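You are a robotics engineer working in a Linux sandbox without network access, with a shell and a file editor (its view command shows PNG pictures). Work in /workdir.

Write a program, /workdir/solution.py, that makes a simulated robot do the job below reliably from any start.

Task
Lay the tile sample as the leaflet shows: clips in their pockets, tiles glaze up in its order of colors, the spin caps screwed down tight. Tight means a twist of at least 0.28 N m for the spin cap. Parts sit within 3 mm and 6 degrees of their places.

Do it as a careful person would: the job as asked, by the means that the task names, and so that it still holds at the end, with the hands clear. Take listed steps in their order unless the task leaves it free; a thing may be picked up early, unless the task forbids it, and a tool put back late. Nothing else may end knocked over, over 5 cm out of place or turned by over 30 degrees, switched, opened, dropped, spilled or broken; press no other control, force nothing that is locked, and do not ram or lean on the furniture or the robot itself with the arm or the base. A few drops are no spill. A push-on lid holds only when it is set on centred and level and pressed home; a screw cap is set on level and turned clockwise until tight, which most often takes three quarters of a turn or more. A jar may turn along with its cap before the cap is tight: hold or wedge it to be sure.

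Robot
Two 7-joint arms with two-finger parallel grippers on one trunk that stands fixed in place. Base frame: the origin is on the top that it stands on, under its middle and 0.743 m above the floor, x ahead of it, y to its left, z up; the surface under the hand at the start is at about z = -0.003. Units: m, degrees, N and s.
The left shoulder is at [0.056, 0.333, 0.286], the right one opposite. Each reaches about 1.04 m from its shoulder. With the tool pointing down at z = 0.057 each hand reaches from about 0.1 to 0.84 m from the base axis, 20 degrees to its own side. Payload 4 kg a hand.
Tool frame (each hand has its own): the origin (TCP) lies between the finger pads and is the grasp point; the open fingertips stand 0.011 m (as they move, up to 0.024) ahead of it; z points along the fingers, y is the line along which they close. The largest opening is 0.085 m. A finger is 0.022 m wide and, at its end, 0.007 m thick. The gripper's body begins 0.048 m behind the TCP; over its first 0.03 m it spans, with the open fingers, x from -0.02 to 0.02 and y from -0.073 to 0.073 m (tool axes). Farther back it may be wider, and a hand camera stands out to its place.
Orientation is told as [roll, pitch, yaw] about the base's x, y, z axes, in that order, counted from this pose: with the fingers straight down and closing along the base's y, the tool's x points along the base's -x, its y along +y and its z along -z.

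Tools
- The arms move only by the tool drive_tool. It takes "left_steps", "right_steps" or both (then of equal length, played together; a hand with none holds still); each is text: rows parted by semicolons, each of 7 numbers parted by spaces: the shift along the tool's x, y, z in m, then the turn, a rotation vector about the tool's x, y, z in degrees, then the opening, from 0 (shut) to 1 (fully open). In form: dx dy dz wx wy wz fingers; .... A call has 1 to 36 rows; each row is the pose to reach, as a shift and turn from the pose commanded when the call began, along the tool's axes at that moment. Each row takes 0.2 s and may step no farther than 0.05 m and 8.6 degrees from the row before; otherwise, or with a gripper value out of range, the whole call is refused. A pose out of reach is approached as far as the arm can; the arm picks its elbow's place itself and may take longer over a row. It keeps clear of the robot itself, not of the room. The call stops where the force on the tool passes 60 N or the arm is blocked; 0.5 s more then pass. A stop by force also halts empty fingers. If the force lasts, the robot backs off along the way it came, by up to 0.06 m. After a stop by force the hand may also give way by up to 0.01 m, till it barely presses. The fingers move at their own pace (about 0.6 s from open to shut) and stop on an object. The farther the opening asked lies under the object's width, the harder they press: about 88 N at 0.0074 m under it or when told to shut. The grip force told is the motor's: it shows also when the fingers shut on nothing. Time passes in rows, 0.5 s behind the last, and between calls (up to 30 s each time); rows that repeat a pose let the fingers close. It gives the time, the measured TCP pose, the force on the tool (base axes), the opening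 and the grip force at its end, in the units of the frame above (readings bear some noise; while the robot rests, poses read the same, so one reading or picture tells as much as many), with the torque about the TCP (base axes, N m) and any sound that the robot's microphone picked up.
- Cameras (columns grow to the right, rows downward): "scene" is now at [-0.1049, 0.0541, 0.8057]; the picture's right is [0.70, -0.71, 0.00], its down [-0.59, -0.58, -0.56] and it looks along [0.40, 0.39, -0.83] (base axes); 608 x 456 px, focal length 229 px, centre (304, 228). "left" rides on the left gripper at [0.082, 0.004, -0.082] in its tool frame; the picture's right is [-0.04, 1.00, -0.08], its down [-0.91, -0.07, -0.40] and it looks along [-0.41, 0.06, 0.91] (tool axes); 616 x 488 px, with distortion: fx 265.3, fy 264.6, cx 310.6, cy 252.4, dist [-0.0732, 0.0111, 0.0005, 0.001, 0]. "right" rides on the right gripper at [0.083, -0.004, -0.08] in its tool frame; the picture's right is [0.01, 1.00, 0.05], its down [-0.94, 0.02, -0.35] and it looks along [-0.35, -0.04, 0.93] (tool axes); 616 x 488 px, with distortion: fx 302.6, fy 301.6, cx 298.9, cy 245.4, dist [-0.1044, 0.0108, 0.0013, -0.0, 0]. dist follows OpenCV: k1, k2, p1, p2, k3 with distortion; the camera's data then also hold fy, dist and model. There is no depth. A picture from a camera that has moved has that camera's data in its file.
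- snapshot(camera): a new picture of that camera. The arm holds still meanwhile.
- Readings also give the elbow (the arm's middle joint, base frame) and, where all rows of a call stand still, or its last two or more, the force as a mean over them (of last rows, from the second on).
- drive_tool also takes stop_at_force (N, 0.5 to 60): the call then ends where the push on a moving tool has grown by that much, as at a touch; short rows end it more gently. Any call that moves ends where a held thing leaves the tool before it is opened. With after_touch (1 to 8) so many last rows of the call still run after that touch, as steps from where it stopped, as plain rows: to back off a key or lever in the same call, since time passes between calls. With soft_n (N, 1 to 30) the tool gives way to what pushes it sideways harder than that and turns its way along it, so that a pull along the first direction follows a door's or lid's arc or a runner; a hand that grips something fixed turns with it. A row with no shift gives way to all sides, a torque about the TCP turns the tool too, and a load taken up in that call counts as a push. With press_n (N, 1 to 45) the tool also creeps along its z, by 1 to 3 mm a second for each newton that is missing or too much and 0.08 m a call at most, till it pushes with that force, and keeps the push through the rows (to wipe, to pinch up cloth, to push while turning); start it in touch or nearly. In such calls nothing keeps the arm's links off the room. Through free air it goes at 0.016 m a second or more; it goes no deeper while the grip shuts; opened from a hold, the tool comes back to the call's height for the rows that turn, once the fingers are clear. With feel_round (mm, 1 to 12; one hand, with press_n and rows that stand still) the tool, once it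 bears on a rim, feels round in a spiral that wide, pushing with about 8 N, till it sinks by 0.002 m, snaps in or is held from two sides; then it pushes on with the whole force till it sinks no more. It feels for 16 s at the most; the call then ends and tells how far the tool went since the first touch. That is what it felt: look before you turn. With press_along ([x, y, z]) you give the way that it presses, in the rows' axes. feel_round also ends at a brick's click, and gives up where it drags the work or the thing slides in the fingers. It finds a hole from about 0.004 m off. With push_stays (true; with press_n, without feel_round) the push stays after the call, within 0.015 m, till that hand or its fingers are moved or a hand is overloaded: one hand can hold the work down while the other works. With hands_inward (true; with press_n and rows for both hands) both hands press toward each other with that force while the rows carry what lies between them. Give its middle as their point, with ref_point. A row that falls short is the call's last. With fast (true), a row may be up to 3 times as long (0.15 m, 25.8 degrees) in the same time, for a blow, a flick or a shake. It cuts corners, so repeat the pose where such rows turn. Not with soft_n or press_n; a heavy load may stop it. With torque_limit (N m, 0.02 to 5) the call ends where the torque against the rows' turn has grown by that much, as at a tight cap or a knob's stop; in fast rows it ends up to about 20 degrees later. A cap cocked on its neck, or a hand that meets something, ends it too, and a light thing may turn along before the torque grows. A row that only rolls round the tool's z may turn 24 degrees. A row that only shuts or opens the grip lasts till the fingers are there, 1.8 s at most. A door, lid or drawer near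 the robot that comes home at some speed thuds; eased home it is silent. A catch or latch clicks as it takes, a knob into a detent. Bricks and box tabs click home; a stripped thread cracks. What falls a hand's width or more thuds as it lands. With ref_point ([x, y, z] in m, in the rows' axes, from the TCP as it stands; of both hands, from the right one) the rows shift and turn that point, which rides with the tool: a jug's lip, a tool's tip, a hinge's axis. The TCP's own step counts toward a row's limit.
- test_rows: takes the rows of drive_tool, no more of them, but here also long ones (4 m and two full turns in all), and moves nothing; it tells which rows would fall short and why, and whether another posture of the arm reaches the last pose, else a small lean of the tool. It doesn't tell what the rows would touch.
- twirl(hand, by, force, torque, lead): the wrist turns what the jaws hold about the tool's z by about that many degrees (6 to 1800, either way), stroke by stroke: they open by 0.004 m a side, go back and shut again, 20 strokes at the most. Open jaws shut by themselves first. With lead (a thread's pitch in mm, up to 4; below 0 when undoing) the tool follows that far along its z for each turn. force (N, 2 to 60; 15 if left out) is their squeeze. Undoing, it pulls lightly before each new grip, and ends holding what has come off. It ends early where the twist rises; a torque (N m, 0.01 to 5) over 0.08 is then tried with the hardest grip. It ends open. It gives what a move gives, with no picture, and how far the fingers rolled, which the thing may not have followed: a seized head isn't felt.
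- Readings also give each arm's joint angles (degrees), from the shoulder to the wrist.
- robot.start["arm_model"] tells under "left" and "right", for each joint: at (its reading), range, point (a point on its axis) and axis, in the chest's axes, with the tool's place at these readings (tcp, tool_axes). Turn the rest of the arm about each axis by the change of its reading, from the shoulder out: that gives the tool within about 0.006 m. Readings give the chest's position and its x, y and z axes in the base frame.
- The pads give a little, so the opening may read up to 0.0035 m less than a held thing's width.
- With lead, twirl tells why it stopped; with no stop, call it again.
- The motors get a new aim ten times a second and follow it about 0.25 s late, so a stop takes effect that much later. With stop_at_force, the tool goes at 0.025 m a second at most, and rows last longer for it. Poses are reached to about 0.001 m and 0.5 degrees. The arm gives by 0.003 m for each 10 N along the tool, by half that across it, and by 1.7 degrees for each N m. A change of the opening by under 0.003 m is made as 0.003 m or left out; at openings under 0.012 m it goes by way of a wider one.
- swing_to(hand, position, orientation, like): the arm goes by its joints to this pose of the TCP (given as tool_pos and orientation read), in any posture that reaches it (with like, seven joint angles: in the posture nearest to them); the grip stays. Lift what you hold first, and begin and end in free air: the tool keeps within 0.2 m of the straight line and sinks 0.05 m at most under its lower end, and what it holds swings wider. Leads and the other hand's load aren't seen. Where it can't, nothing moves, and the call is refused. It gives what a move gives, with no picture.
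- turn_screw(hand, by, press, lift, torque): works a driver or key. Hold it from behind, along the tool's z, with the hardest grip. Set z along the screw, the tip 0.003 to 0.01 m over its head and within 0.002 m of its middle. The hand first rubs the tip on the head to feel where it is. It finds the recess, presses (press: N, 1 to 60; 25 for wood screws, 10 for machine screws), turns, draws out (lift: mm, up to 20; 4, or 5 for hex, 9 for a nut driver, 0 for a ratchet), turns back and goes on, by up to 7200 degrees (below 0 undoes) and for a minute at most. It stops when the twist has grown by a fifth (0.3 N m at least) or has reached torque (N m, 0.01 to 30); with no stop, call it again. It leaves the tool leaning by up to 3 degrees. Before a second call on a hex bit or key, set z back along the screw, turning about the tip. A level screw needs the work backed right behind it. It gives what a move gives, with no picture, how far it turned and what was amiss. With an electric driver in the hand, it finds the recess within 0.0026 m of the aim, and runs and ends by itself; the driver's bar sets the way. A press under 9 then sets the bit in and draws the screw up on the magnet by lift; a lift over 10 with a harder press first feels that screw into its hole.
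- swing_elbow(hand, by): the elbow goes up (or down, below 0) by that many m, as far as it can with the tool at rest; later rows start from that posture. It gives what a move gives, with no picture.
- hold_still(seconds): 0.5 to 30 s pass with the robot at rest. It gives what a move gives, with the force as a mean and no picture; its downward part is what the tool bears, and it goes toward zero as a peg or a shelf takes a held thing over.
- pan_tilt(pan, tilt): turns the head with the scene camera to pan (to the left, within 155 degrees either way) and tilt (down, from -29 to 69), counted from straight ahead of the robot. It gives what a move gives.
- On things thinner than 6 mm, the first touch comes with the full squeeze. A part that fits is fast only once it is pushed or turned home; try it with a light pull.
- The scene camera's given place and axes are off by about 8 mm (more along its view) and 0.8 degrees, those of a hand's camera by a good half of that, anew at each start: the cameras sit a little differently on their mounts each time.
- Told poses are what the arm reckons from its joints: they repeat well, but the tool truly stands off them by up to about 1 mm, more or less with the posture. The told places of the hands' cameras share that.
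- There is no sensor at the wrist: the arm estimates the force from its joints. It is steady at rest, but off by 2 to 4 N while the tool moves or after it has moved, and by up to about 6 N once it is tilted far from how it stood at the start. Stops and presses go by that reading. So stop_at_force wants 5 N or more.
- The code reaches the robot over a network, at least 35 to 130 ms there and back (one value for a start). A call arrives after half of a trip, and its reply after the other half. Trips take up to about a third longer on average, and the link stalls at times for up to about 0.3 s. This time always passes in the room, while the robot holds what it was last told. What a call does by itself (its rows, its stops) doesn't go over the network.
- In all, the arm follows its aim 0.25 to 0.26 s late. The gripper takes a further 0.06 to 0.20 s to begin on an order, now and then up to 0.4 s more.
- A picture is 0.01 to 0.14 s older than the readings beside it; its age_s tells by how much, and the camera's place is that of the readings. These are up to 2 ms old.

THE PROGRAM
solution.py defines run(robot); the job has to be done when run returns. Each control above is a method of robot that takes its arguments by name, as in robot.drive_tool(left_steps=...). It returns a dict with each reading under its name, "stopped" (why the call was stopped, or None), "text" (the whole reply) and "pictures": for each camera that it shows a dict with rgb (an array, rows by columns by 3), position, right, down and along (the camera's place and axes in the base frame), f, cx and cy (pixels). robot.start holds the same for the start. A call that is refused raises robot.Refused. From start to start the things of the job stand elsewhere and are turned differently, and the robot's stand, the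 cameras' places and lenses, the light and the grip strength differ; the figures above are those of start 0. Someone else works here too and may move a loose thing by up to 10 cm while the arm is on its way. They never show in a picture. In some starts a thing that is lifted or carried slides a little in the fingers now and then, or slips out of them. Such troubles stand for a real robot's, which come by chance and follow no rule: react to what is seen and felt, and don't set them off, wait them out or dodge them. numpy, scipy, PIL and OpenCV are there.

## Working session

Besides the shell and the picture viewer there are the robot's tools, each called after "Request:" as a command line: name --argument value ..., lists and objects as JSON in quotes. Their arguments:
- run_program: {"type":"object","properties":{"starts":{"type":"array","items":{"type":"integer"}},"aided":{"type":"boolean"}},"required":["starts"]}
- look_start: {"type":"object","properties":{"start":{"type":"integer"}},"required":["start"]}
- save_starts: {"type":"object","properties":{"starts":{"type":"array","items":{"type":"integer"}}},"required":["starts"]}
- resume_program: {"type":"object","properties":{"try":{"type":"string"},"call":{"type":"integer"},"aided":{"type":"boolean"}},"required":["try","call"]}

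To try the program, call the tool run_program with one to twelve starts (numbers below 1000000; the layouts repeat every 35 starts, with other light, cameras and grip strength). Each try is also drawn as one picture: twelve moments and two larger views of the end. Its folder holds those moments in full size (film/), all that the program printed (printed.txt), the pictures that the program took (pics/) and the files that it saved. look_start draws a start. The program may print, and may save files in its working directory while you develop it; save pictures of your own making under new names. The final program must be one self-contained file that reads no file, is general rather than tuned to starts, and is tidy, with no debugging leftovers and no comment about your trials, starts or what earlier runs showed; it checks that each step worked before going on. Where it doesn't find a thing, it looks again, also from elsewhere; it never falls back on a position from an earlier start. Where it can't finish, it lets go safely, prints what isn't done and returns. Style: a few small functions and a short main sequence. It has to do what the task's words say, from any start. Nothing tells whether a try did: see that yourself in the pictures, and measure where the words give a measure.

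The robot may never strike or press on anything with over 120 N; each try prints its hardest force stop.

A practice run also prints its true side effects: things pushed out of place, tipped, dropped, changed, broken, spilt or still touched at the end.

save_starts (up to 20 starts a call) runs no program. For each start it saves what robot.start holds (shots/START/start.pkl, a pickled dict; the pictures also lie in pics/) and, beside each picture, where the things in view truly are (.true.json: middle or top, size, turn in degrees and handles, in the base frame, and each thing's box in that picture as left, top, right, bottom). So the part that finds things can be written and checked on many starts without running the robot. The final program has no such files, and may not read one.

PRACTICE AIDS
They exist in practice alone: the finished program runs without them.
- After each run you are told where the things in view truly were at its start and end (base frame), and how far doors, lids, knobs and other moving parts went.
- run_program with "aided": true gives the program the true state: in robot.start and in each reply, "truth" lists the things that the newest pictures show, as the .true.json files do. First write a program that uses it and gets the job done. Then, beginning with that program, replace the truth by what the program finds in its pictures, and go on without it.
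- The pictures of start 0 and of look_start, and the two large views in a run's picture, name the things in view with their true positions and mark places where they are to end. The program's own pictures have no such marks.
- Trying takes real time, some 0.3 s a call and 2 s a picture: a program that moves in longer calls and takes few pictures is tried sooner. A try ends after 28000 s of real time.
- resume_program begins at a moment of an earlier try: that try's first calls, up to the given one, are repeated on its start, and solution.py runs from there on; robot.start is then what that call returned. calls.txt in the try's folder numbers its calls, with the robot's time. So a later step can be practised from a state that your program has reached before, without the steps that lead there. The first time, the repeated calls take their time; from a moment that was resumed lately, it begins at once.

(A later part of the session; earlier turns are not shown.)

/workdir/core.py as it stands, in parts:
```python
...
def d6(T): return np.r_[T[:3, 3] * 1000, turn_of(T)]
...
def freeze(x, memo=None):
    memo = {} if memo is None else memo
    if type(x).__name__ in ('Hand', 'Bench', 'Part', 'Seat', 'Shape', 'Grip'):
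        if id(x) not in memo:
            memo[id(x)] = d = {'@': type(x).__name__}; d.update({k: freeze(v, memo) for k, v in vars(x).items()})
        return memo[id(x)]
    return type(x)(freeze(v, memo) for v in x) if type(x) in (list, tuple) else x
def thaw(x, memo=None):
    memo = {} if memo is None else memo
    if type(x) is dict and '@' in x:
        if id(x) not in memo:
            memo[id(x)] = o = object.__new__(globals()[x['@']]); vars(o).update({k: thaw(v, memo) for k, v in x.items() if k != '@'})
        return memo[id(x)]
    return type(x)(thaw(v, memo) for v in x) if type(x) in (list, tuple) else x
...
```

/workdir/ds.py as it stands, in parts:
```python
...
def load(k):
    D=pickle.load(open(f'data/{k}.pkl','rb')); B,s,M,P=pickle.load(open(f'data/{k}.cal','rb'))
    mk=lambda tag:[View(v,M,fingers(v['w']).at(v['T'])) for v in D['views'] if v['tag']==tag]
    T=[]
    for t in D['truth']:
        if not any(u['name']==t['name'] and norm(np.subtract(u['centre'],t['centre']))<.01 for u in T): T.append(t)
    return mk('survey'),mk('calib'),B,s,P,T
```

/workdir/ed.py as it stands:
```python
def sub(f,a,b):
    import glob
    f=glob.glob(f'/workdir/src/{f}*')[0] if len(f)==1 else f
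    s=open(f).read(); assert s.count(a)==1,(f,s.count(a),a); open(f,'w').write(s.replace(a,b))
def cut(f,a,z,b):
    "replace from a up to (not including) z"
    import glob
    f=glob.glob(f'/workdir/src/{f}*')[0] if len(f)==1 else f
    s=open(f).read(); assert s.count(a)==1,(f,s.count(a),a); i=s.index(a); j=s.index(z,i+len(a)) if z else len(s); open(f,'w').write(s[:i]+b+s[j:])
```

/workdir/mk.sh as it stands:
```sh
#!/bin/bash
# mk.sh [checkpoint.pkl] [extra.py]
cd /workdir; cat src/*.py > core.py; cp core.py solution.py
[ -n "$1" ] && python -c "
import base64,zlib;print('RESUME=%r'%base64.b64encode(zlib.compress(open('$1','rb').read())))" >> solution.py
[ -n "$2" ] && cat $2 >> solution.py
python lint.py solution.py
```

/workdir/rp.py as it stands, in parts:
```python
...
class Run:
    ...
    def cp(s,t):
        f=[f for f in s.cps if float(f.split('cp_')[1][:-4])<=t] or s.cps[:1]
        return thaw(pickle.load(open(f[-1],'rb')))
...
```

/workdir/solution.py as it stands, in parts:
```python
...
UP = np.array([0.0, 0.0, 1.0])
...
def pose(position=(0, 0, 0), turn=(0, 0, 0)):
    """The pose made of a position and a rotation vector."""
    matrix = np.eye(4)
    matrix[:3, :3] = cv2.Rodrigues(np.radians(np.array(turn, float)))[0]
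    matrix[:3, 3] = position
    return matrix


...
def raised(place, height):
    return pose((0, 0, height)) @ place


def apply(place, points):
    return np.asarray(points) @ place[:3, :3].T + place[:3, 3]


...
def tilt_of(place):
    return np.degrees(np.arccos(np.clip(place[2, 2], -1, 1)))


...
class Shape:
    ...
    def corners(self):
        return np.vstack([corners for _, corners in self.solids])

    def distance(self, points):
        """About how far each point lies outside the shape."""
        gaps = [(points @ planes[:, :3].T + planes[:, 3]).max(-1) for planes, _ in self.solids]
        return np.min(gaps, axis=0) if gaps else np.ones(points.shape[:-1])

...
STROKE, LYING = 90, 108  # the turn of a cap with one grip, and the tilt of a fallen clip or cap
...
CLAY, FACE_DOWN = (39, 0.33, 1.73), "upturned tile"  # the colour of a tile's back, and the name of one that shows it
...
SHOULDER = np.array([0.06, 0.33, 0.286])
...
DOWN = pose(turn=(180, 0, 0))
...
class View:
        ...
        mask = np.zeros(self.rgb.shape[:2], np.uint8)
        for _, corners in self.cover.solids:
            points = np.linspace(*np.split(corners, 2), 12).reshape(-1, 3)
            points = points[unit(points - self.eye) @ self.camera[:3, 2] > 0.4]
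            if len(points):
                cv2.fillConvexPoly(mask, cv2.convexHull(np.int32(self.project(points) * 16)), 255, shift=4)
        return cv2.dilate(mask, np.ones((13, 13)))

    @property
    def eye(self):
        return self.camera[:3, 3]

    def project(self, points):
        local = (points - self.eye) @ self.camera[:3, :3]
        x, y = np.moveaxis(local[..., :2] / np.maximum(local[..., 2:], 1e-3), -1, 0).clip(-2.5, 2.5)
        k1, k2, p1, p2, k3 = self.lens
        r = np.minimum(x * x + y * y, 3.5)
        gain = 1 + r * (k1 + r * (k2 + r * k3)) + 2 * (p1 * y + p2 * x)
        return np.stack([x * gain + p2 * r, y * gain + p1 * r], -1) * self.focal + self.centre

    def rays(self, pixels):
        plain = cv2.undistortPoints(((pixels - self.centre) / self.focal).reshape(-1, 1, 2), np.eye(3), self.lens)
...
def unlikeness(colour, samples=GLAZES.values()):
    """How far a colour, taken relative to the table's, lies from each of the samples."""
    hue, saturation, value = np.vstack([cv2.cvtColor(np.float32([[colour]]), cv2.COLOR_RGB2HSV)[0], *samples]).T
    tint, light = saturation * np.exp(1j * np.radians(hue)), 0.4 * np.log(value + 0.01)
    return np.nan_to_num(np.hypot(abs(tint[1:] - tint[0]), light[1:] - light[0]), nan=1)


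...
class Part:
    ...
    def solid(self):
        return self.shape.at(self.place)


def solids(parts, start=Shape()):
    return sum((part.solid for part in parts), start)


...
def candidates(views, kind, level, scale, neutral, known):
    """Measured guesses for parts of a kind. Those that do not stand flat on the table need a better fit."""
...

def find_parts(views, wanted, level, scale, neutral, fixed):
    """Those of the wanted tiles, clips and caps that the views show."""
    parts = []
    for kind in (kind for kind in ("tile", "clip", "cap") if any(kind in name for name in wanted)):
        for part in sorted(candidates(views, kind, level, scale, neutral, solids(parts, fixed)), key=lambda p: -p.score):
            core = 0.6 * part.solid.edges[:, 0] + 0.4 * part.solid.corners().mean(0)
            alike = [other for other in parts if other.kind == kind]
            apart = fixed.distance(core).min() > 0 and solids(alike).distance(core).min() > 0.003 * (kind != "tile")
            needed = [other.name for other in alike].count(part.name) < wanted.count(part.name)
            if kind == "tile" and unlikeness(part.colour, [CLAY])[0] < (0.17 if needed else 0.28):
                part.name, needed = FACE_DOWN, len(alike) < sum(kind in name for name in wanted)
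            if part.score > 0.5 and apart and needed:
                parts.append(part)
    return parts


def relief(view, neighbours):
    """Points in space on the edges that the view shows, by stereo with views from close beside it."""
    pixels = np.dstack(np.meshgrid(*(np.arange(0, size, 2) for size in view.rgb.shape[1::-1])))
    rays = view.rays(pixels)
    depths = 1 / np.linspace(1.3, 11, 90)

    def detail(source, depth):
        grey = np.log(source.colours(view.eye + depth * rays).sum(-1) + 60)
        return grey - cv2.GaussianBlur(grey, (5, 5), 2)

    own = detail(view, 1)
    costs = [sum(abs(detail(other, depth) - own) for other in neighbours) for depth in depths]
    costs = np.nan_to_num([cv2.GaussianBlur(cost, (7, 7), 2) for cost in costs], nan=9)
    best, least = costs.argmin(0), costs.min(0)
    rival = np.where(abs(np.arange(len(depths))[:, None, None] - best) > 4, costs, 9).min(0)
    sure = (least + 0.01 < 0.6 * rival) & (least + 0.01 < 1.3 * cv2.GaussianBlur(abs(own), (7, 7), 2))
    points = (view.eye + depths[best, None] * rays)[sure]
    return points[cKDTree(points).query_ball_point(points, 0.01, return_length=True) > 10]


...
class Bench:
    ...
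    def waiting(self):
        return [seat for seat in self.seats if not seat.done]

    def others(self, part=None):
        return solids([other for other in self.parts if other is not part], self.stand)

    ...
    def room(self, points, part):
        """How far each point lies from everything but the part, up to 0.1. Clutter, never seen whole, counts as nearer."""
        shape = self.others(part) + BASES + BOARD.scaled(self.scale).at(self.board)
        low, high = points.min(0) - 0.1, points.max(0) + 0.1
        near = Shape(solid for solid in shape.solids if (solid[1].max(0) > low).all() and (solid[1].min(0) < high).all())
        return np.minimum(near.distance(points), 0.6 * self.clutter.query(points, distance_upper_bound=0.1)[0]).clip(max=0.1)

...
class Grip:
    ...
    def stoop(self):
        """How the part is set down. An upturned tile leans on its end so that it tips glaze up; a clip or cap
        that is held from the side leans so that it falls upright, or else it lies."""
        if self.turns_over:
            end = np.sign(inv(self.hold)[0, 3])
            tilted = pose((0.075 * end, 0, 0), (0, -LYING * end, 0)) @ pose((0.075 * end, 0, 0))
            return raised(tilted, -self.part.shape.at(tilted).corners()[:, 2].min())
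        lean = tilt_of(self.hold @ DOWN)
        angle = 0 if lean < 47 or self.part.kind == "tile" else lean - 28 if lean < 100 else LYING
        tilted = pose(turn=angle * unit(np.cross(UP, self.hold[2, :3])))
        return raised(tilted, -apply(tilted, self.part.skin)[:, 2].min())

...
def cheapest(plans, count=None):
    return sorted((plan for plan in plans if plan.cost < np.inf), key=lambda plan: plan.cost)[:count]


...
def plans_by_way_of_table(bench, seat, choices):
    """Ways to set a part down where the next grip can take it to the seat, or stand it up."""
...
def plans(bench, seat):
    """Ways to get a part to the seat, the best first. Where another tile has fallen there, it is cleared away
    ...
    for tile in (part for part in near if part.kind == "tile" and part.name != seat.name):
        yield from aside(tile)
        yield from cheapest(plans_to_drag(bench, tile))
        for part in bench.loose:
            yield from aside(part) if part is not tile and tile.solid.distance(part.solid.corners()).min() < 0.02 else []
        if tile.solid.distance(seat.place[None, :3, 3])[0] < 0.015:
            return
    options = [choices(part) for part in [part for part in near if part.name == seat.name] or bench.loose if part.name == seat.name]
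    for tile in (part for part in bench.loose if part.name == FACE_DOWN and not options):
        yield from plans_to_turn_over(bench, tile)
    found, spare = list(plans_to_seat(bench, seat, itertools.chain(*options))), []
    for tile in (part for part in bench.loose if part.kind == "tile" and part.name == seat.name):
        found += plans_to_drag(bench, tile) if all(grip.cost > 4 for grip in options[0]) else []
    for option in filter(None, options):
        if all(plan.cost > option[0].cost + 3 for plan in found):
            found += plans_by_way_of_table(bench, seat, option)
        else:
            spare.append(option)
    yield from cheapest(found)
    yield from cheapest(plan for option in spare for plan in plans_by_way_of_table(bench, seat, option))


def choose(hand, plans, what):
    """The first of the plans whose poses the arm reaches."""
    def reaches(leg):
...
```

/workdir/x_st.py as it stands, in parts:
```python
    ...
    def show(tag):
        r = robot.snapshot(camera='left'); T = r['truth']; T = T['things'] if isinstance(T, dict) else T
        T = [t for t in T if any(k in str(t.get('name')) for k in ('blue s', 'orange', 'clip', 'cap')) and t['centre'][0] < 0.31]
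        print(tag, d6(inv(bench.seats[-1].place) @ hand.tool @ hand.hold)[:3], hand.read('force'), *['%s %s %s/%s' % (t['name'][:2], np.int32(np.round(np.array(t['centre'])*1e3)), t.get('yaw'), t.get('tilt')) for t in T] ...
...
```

```bash
cd /workdir && python - <<'EOF'
from ed import *
cut('e','def find_parts','def relief','''def find_parts(views, wanted, level, scale, neutral, fixed):
    """Those of the wanted tiles, clips and caps that the views show."""
    parts = []
    for kind in (kind for kind in ("tile", "clip", "cap") if any(kind in name for name in wanted)):
        for part in sorted(candidates(views, kind, level, scale, neutral, solids(parts, fixed)), key=lambda p: -p.score):
            alike = [other for other in parts if other.kind == kind]
            if part.score <= 0.5 or len(alike) == sum(kind in name for name in wanted):
                break
            core = 0.6 * part.solid.edges[:, 0] + 0.4 * part.solid.corners().mean(0)
            apart = fixed.distance(core).min() > 0 and solids(alike).distance(core).min() > 0.003 * (kind != "tile")
            needed = [other.name for other in alike].count(part.name) < wanted.count(part.name)
            if kind == "tile" and unlikeness(part.colour, [CLAY])[0] < (0.17 if needed else 0.28):
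                part.name, needed = FACE_DOWN, True
            if apart and needed:
                parts.append(part)
    return parts


''')
sub('h','''    @property
    def turns_over(self):''','''    @property
    def lean(self):
        return tilt_of(self.hold @ DOWN)

    @property
    def turns_over(self):''')
sub('h','''        lean = tilt_of(self.hold @ DOWN)
        angle = 0 if lean < 47 or self.part.kind == "tile" else lean - 28 if lean < 100 else LYING
''','''        angle = 0 if self.lean < 47 or self.part.kind == "tile" else self.lean - 28 if self.lean < 100 else LYING
''')
sub('h','''part.name == FACE_DOWN and not options)''','''part.name == FACE_DOWN and not any(options))''')
sub('h','''    yield from cheapest(plan for option in spare for plan in plans_by_way_of_table(bench, seat, option))
''','''    yield from cheapest(plan for option in spare for plan in plans_by_way_of_table(bench, seat, option))
    varied = {(grip.part, grip.width, round(grip.lean) // 10): grip for option in options for grip in option[::-1]}
    for grip in cheapest(varied.values()):
        yield from cheapest(plans_by_way_of_table(bench, seat, [grip]), 20)
''')
EOF
./mk.sh; cp final_v40.py solution.py
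cat > mc.py <<'EOF'
"drop a part in a random pose and see whether the planner finds its way to the seat"
from rp import *
def sequence(b,seat):
    out=[]
    for k in range(7):
        p=next(plans(b,seat),None)
        if p is None: return out+['DEAD']
        g=p.grip; out.append('%s%s%.0f'%(g.part.name[:2],'D' if g.width==0 else 'F' if p.final else 'T' if g.turns_over else 'S',p.cost))
        if p.final: return out
        g.part.place=p.goal if g.width==0 else p.goal@g.rest
        if g.turns_over: g.part.name=seat.name
    return out+['LOOP']
if __name__=='__main__':
    runs=sorted(glob.glob('runs/053*')+glob.glob('runs/04[25]*'))
    for seed in range(int(sys.argv[1]),int(sys.argv[2])):
        rng=np.random.default_rng(seed); d=runs[rng.integers(len(runs))]; h,b=Run(d[5:]).cp(0)
        mode=['cap180','caplie','clipx','clipy','tileflip','tile','capup','clipup'][seed%8]
        count=9 if 'cap' in mode else 2 if 'clip' in mode else int(rng.integers(3,7))
        b.parts=[b.parts[i] for i in rng.permutation(10)]
        for s in b.seats[:count]:
            s.part=next(p for p in b.loose if p.name==s.name); s.part.place=s.place; s.done=True
        seat=b.seats[count]; part=next(p for p in b.loose if p.name==seat.name); home=part.place[:3,3].copy()
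        tilt=pose(turn={'cap180':(180,0,0),'caplie':(LYING,0,0),'clipx':(LYING,0,0),'clipy':(0,102,0)}.get(mode,(0,0,0)))
        tilt=raised(tilt,-apply(tilt,part.skin)[:,2].min())
        while True:
            xy=home+(seat.place[:3,3]-home)*rng.choice([0,rng.random()])*(1,1,0)+rng.normal(0,.04,3)*(1,1,0)
            part.place=pose(xy,rng.uniform(0,360)*UP)@tilt
            if b.room(apply(part.place,part.skin)+.001*UP,part).min()>.0005 and part.solid.distance(b.others(part).corners()).min()>0: break
        if mode=='tileflip': part.name=FACE_DOWN
        pickle.dump(freeze(b),open(f'data/mc{seed}.pkl','wb')); at=d6(part.place)[:2].round().tolist(); room=b.room(apply(part.place,part.skin),part).min()
        t0=time.time(); print(seed,d[14:],mode,at,'r%.0f room%.0f'%(norm((xy-SHOULDER)[:2])*1e3,room*1e3),*sequence(b,seat),'%.0fs'%(time.time()-t0),flush=True)
EOF
cat > t63.py <<'EOF'
from mc import *
b=thaw(pickle.load(open('data/057_start1030.end','rb'))); print(sequence(b,b.waiting[0]))
EOF
export OMP_NUM_THREADS=1 OPENBLAS_NUM_THREADS=1; (timeout 400 python t63.py > a.txt 2>&1 &); timeout 400 python rb.py 057_start1033 4 | cut -c1-330; sleep 20; cat a.txt
```

```text
057_start1033 0.928 [('orange tile', 1.0, [294.0, 217.0, -1.0, -0.0, 0.0, 78.0]), ('blue tile', 1.0, [473.0, 272.0, -1.0, -0.0, 0.0, 87.0]), ('upturned tile', 0.84, [212.0, -194.0, -1.0, -0.0, 0.0, 80.0]), ('cap', 0.98, [270.0, -325.0, -1.0, 0.0, 0.0, 1.0]), ('cap', 0.96, [330.0, -177.0, -1.0, 0.0, 0.0, 43.0]), ('cap', 0.95, [96
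waiting white tile plans 50
```

```bash
cd /workdir && export OMP_NUM_THREADS=1 OPENBLAS_NUM_THREADS=1; python mc.py 0 64 > o1.txt 2>&1 & cd /workdir; OMP_NUM_THREADS=1 OPENBLAS_NUM_THREADS=1 python mc.py 64 128 > o2.txt 2>&1; wait; cat o1.txt o2.txt | wc -l; grep -h "DEAD\|LOOP\|Error" o1.txt o2.txt
```

```text
Still running in the background as job /tmp/bash_jobs.1000/5e52afe028c0 (pid 17132).
```

```bash
cd /workdir && cat a.txt; cat o1.txt o2.txt; ps aux | grep "python" | head
```

```text
['caS21', 'caS8', 'caF0']
0 1004 cap180 [194.0, -98.0] r448 room8 caS29 caS9 caF0 252s
1 116 caplie [479.0, 236.0] r429 room9 caS9 caF0 49s
2 1004 clipx [66.0, 82.0] r248 room43 DEAD 1s
3 1003 clipy [290.0, -189.0] r568 room100 clS7 clF0 11s
4 1001 tileflip [459.0, 581.0] r471 room6 upS10 upT13 blF4 16s
5 1000 tile [480.0, 634.0] r518 room88 blF1 4s
6 111 capup [141.0, -57.0] r396 room37 caF0 5s
7 1006 clipup [250.0, -56.0] r430 room61 clF0 1s
8 1001 cap180 [194.0, 325.0] r134 room4 caS27 caS13 caF1 88s
9 111 caplie [397.0, -256.0] r676 room51 caS7 caF0 59s
10 1002 clipx [167.0, -163.0] r505 room21 clS22 clS14 clF0 18s
11 121 clipy [137.0, 282.0] r91 room16 DEAD 4s
12 134 tileflip [321.0, 254.0] r272 room7 upS8 upT13 whF0 15s
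13 1005 tile [346.0, 649.0] r428 room73 blF4 5s
14 121 capup [270.0, 233.0] r231 room13 caF1 3s
15 1006 clipup [228.0, -209.0] r565 room47 clF1 2s
64 129 cap180 [104.0, -30.0] r363 room43 caS24 caS14 caF0 171s
65 124 caplie [252.0, -28.0] r406 room35 caS10 caF0 52s
66 1006 clipx [140.0, -50.0] r388 room48 clS14 clF1 11s
67 1002 clipy [69.0, 17.0] r313 room8 DEAD 2s
68 116 tileflip [446.0, 554.0] r446 room13 upS7 upT12 whF0 18s
69 108 tile [174.0, 559.0] r256 room9 orF2 3s
70 137 capup [457.0, 121.0] r448 room36 caF0 5s
71 1006 clipup [161.0, -54.0] r397 room53 clF0 1s
72 1006 cap180 [150.0, 55.0] r290 room10 caS28 caS11 caF0 71s
73 1003 caplie [160.0, -13.0] r357 room61 caS10 caF0 61s
74 124 clipx [206.0, -19.0] r378 room23 clS19 clS10 clF0 16s
75 137 clipy [373.0, 425.0] r327 room7 clS11 clF0 8s
76 131 tileflip [528.0, 391.0] r472 room3 upT13 blF0 8s
77 108 tile [45.0, 521.0] r192 room70 blF4 5s
78 1001 capup [226.0, 63.0] r315 room56 caF1 5s
79 114 clipup [202.0, 498.0] r220 room28 clF2 1s
80 1005 cap180 [293.0, 204.0] r264 room60 caS30 caS10 caF1 85s
81 108 caplie [353.0, 141.0] r349 room100 caS10 caF1 59s
agent    17154  0.0  0.0   4320  2680 ?        S    10:22   0:00 grep python
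```

```bash
cd /workdir && grep -h "DEAD\|LOOP\|Error" o1.txt o2.txt; wc -l o1.txt o2.txt; tail -n 5 o1.txt o2.txt; cat /tmp/bash_jobs.1000/5e52afe028c0/rc 2>/dev/null; ps aux | grep mc.py | head
```

```text
2 1004 clipx [66.0, 82.0] r248 room43 DEAD 1s
11 121 clipy [137.0, 282.0] r91 room16 DEAD 4s
67 1002 clipy [69.0, 17.0] r313 room8 DEAD 2s
  16 o1.txt
  18 o2.txt
  34 total
==> o1.txt <==
11 121 clipy [137.0, 282.0] r91 room16 DEAD 4s
12 134 tileflip [321.0, 254.0] r272 room7 upS8 upT13 whF0 15s
13 1005 tile [346.0, 649.0] r428 room73 blF4 5s
14 121 capup [270.0, 233.0] r231 room13 caF1 3s
15 1006 clipup [228.0, -209.0] r565 room47 clF1 2s

==> o2.txt <==
77 108 tile [45.0, 521.0] r192 room70 blF4 5s
78 1001 capup [226.0, 63.0] r315 room56 caF1 5s
79 114 clipup [202.0, 498.0] r220 room28 clF2 1s
80 1005 cap180 [293.0, 204.0] r264 room60 caS30 caS10 caF1 85s
81 108 caplie [353.0, 141.0] r349 room100 caS10 caF1 59s
agent    17179  0.0  0.0   4320  2628 ?        S    10:22   0:00 grep mc.py
```

```bash
cd /workdir && cat src/h_plan.py
```

```text
# ---------------------------------------------------------------- choosing grips

Plan = collections.namedtuple("Plan", "cost grip goal final")


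class Grip:
    """A way to take a part: `hold` is the part's pose in the tool frame."""

    def __init__(self, part, hold, width, cost):
        self.part, self.hold, self.width, self.cost = part, hold, width, cost
        self.opening = width + (0.006 if part.kind == "tile" else 0.013)

    def tool(self, place):
        return place @ inv(self.hold)

    @property
    def lean(self):
        return tilt_of(self.hold @ DOWN)

    @property
    def turns_over(self):
        """Whether the hand has an upturned tile by one end, leaning far enough to stand it on the other."""
        tool = inv(self.hold)
        return self.part.name == FACE_DOWN and abs(tool[0, 3]) > 0.045 and tool[0, 2] * np.sign(tool[0, 3]) < -0.7

    def stoop(self):
        """How the part is set down. An upturned tile leans on its end so that it tips glaze up; a clip or cap
        that is held from the side leans so that it falls upright, or else it lies."""
        if self.turns_over:
            end = np.sign(inv(self.hold)[0, 3])
            tilted = pose((0.075 * end, 0, 0), (0, -LYING * end, 0)) @ pose((0.075 * end, 0, 0))
            return raised(tilted, -self.part.shape.at(tilted).corners()[:, 2].min())
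        angle = 0 if self.lean < 47 or self.part.kind == "tile" else self.lean - 28 if self.lean < 100 else LYING
        tilted = pose(turn=angle * unit(np.cross(UP, self.hold[2, :3])))
        return raised(tilted, -apply(tilted, self.part.skin)[:, 2].min())

    @property
    def rest(self):
        return self.stoop if tilt_of(self.stoop) > 90 and not self.turns_over else np.eye(4)


def cheapest(plans, count=None):
    return sorted((plan for plan in plans if plan.cost < np.inf), key=lambda plan: plan.cost)[:count]


def alike_turns(part):
    """The turns about its axis that leave the part as it is."""
    return [turned(yaw) for yaw in range(0, 360, 15 if part.kind == "cap" else 180)]


def pinches(part, place):
    """Where the part can be pinched: frames at the height of the fingertips' lowest corner with y along
    the closing line, each with the part's width there and a cost."""
    if part.kind == "tile":
        farthest = 5 if part.name == FACE_DOWN else 4
        return [(pose((k / 100, 0, 0.0055)), 0.05, (k / 3) ** 2) for k in range(-farthest, farthest + 1)]
    if part.kind == "cap":
        stem, foot = [(0, 0.0272, 0)], [(0, 0.04)]
    else:
        stem, foot = [(0, 0.0025, 0), (90, 0.0125, 3), (65, 0.0124, 7), (115, 0.0124, 7)], [(0, 0.032), (90, 0.028)]
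    fallen = tilt_of(place) > 45
    spots = [(x, 0, 0.007) for x in (-0.011, -0.007, 0.007, 0.011)] if fallen else [UP * (0.01 if part.kind == "cap" else 0.018)]
    return ([(turned(yaw) @ pose(spot), width, cost) for yaw, width, cost in stem for spot in spots]
            + [(turned(yaw) @ raised(DOWN, 0.012), width, 8) for yaw, width in foot if fallen])


def grips(part, frames, scale):
    for (frame, width, cost), turn, pitch in itertools.product(frames, alike_turns(part), range(-65, 66, 5)):
        rise = 0.011 * (np.cos(np.radians(pitch)) + abs(np.sin(np.radians(pitch))))
        tool = frame @ pose(rise * UP, (0, pitch, 0)) @ DOWN @ pose((0.011 - fingertip(width * scale)) * UP)
        yield Grip(part, inv(turn @ raised(tool, frame[2, 3] * (scale - 1))), width * scale, cost)


def strain(tool):
    """How awkward the pose is for the arm."""
    _, distance, _, facing, *lean = stance_of(tool)
    if not 0.25 < distance < 0.69 or abs(facing) > 165:
        return np.inf
    return (np.interp(distance, (0.25, 0.28, 0.6, 0.69), (1, 0, 0, 2)) + np.interp(abs(facing), (0, 85, 165), (0, 0.1, 7))
            + (norm(lean) / 25) ** 2)


def effort(bench, grip, tools):
    """The cost of having the hand at these poses: strain, nearness to things, and earlier tries at the same spot."""
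    cost = max(strain(tool) for tool in tools)
    if cost == np.inf:
        return cost
    slack = min(bench.slack(tool, grip.opening, grip.part) for tool in tools)
    repeats = sum(abs(tools[0] - tool)[:3, 3].max() < 0.08 and abs(tools[0] - tool).max() < 0.25 for tool in bench.tried)
    return cost + (6 + 1 / slack) * (1 - slack) ** 2 + 2 * repeats if slack > 0.1 else np.inf


def taking(grip, place):
    """The poses that the hand passes to take the part from that place, from the lowest up."""
    return [grip.tool(place), grip.tool(place) @ pose(-0.03 * UP), grip.tool(place) @ BACK]


def putting(grip, goal, final):
    """The poses that the hand passes to bring the part to the goal, from the lowest up."""
    if final and grip.part.kind == "cap":
        return [grip.tool(raised(goal, z) @ turned(-a)) for z, a in ((0, STROKE), (0, STROKE / 2), (0, 0), (0.06, 0))]
    return [grip.tool(raised(goal if final else goal @ grip.stoop, z)) for z in (0.008 * final, 0.03, 0.06)]


def takes(bench, part, place, frames):
    """The grips at those frames that can take the part from that place, the best first."""
    choices = list(grips(part, frames, bench.scale))
    for grip in choices:
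        grip.cost += effort(bench, grip, taking(grip, place))
    return cheapest(choices)


def plans_to_seat(bench, seat, choices):
    known = {}
    for grip in choices:
        for goal in seat.place @ np.array(alike_turns(grip.part)):
            key = np.int32(np.round(grip.tool(goal) * 1000)).tobytes()
            if key not in known:
                known[key] = effort(bench, grip, putting(grip, goal, True))
            yield Plan(grip.cost + 1.5 * known[key], grip, goal, True)


def plans_at_seat(bench, seat, part):
    return cheapest(plans_to_seat(bench, seat, grips(part, pinches(part, seat.place), bench.scale)))


def free_spots(bench, part):
    """A few clear places on the table among the kit, handy for the arm and near the part."""
    points = grid(bench.table, 0.3, 0.4, 0.02).reshape(-1, 3)
    points = points[bench.extent.find_simplex(points[:, :2]) >= 0]
    room = np.min([bench.room(points + z * UP, part) for z in (0.005, 0.04, 0.1, 0.16)], 0)
    distance = norm((points - SHOULDER)[:, :2], axis=1)
    cost = np.interp(distance, (0.1, 0.3, 0.55, 0.8), (3, 0, 0, 3)) + norm(points - part.place[:3, 3], axis=1) - 30 * room
    spots = []
    for point in points[cost.argsort()]:
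        if len(spots) < 6 and all(norm(point - spot) > 0.06 for spot in spots):
            spots.append(point)
    return spots


def plans_to_table(bench, grip):
    part = grip.part
    for spot, yaw in itertools.product(free_spots(bench, part), range(0, 360, 20)):
        goal = pose(spot, yaw * UP)
        room = bench.room(apply(goal, part.skin), part).min()
        if room > 0.008:
            cost = effort(bench, grip, putting(grip, goal, False)) + 0.02 / room + norm(spot - part.place[:3, 3])
            yield Plan(grip.cost + cost, grip, goal, False)


def plans_to_regrip(bench, grip, onward, count, toll):
    """Ways to set the part down where one of the onward grips can take it; the cost covers both moves."""
    for plan in cheapest(plans_to_table(bench, grip), count):
        costs = [later.cost + effort(bench, later, taking(later, plan.goal @ grip.rest)[:1]) for later in onward]
        yield plan._replace(cost=plan.cost + min(costs, default=np.inf) + toll)


def plans_by_way_of_table(bench, seat, choices):
    """Ways to set a part down where the next grip can take it to the seat, or stand it up."""
    part = choices[0].part
    seating = [Grip(part, plan.grip.hold @ turn, plan.grip.width, plan.cost) for turn in alike_turns(part)[::2]
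               for plan in plans_at_seat(bench, seat, part)[:1 if part.kind == "cap" else 6]]
    for grip in dict.fromkeys(choices[:3] + list({grip.width: grip for grip in choices[::-1]}.values())):
        if tilt_of(grip.rest) > 45:
            righting = [later for later in grips(part, pinches(part, grip.rest), bench.scale)
                        if tilt_of(later.tool(grip.rest) @ DOWN) < 46 and tilt_of(later.rest) < 45]
            yield from plans_to_regrip(bench, grip, righting, 70, 4)
        else:
            yield from plans_to_regrip(bench, grip, seating, 30, 2)


def corner(tile, goal):
    """Where a tile that is drawn lengthwise and then sideways to the goal changes its direction."""
    return tile.place @ pose((inv(tile.place) @ goal)[:3, 3] * (1, 0, 0))


def slides_freely(bench, tile, goal):
    """Whether the tile can be drawn to the goal without running into a rail, a part or anything else."""
    way = straight(tile.place, corner(tile, goal), 0.01) + straight(corner(tile, goal), goal, 0.01)
    stops = (bench.others(tile) + rim(BED).scaled(bench.scale).at(raised(bench.board, 0.0014))).edges[:, 0]
    stops = stops[tile.solid.distance(stops) > -0.002]
    least = min(0.002, bench.room(apply(tile.place, tile.skin), tile).min() - 0.003)
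    return (all(tile.shape.distance(apply(inv(place), stops)).min() > -0.0035 for place in way)
            and all(bench.room(apply(place, tile.skin), tile).min() > least for place in way[::-3]))


def plans_to_drag(bench, tile):
    """Ways to draw a tile that cannot be pinched where it lies into the open, under the fingertips."""
    touches = takes(bench, tile, tile.place, [(pose(TILE_TOP * UP, yaw * UP), 0, 0) for yaw in range(0, 180, 20)])
    for along, across in itertools.product(np.linspace(-0.2, 0.2, 9), (-0.08, -0.04, -0.02, 0, 0.02, 0.04, 0.08)):
        goal = tile.place @ pose((along, across, 0))
        way = straight(tile.place, corner(tile, goal)) + straight(corner(tile, goal), goal)
        if bench.extent.find_simplex(goal[:2, 3]) >= 0 and slides_freely(bench, tile, goal):
            for later, grip in itertools.product(takes(bench, tile, goal, pinches(tile, goal)[1::3])[:1], touches[:24:3]):
                cost = effort(bench, grip, [grip.tool(place) for place in way]) + len(way) / 4
                yield Plan(later.cost + grip.cost + cost + 2, grip, goal, False)


def plans_to_turn_over(bench, tile):
    """Ways to turn an upturned tile over, or else to bring it to where that can be done."""
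    choices = takes(bench, tile, tile.place, pinches(tile, tile.place))
    turning = [grip for grip in choices if grip.turns_over]
    yield from cheapest(plan for grip in turning[:8] for plan in plans_to_table(bench, grip))[:100]
    turning = [grip for grip in grips(tile, pinches(tile, tile.place)[:1], bench.scale) if grip.turns_over]
    yield from cheapest(plan for grip in choices[:3] for plan in plans_to_regrip(bench, grip, turning, 50, 0))[:100]
    yield from cheapest(plans_to_drag(bench, tile))


def plans(bench, seat):
    """Ways to get a part to the seat, the best first. Where another tile has fallen there, it is cleared away
    before, or else what hems it in."""
    def choices(part):
        return takes(bench, part, part.place, pinches(part, part.place))

    def aside(part):
        return cheapest(plan for grip in choices(part)[:3] for plan in plans_to_table(bench, grip))

    near = [part for part in bench.loose if part.solid.distance(seat.place[None, :3, 3])[0] < 0.045]
    for tile in (part for part in near if part.kind == "tile" and part.name != seat.name):
        yield from aside(tile)
        yield from cheapest(plans_to_drag(bench, tile))
        for part in bench.loose:
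            yield from aside(part) if part is not tile and tile.solid.distance(part.solid.corners()).min() < 0.02 else []
        if tile.solid.distance(seat.place[None, :3, 3])[0] < 0.015:
            return
    options = [choices(part) for part in [part for part in near if part.name == seat.name] or bench.loose if part.name == seat.name]
    for tile in (part for part in bench.loose if part.name == FACE_DOWN and not any(options)):
        yield from plans_to_turn_over(bench, tile)
    found, spare = list(plans_to_seat(bench, seat, itertools.chain(*options))), []
    for tile in (part for part in bench.loose if part.kind == "tile" and part.name == seat.name):
        found += plans_to_drag(bench, tile) if all(grip.cost > 4 for grip in options[0]) else []
    for option in filter(None, options):
        if all(plan.cost > option[0].cost + 3 for plan in found):
            found += plans_by_way_of_table(bench, seat, option)
        else:
            spare.append(option)
    yield from cheapest(found)
    yield from cheapest(plan for option in spare for plan in plans_by_way_of_table(bench, seat, option))
    varied = {(grip.part, grip.width, round(grip.lean) // 10): grip for option in options for grip in option[::-1]}
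    for grip in cheapest(varied.values()):
        yield from cheapest(plans_by_way_of_table(bench, seat, [grip]), 20)


def choose(hand, plans, what):
    """The first of the plans whose poses the arm reaches."""
    def reaches(leg):
        key = np.int32(np.round(leg[0] * 100)).tobytes()
        if key not in known and len(known) < 250:
            known[key] = hand.reaches(sweep(hand.aim, leg[-1], 0, 0.1) + leg[::-1])
            skipped.append(hand.why) if not known[key] else 0 #D
        return known.get(key)

    known = {}
    hand.raise_elbow()
    skipped = [] #D
    for plan in plans:
        legs = [putting(plan.grip, plan.goal, plan.final)]
        legs += [taking(plan.grip, plan.grip.part.place)] if what == "fetch" else []
        if all(map(reaches, legs)):
            log('PLAN', what, plan.grip.part.name, 'final' if plan.final else 'STAGE', round(plan.grip.cost, 1), round(plan.cost, 1), 'w', plan.grip.width, 'pitch', round(np.degrees(np.arcsin(-plan.grip.hold[0, 2]))), *[stance_of(leg[0]) * (1, 1e3, 1e3, 1, 1, 1) for leg in legs[::-1]], hand.reply['clock'], 'real', round(time.time() - T0)) #D
            log('  unreachable', *skipped[:1], len(skipped)) if skipped else 0 #D
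            return plan
    log('  unreachable', *skipped[:3], len(skipped)) #D
    raise Trouble(f"there is no way to {what} the part")
```

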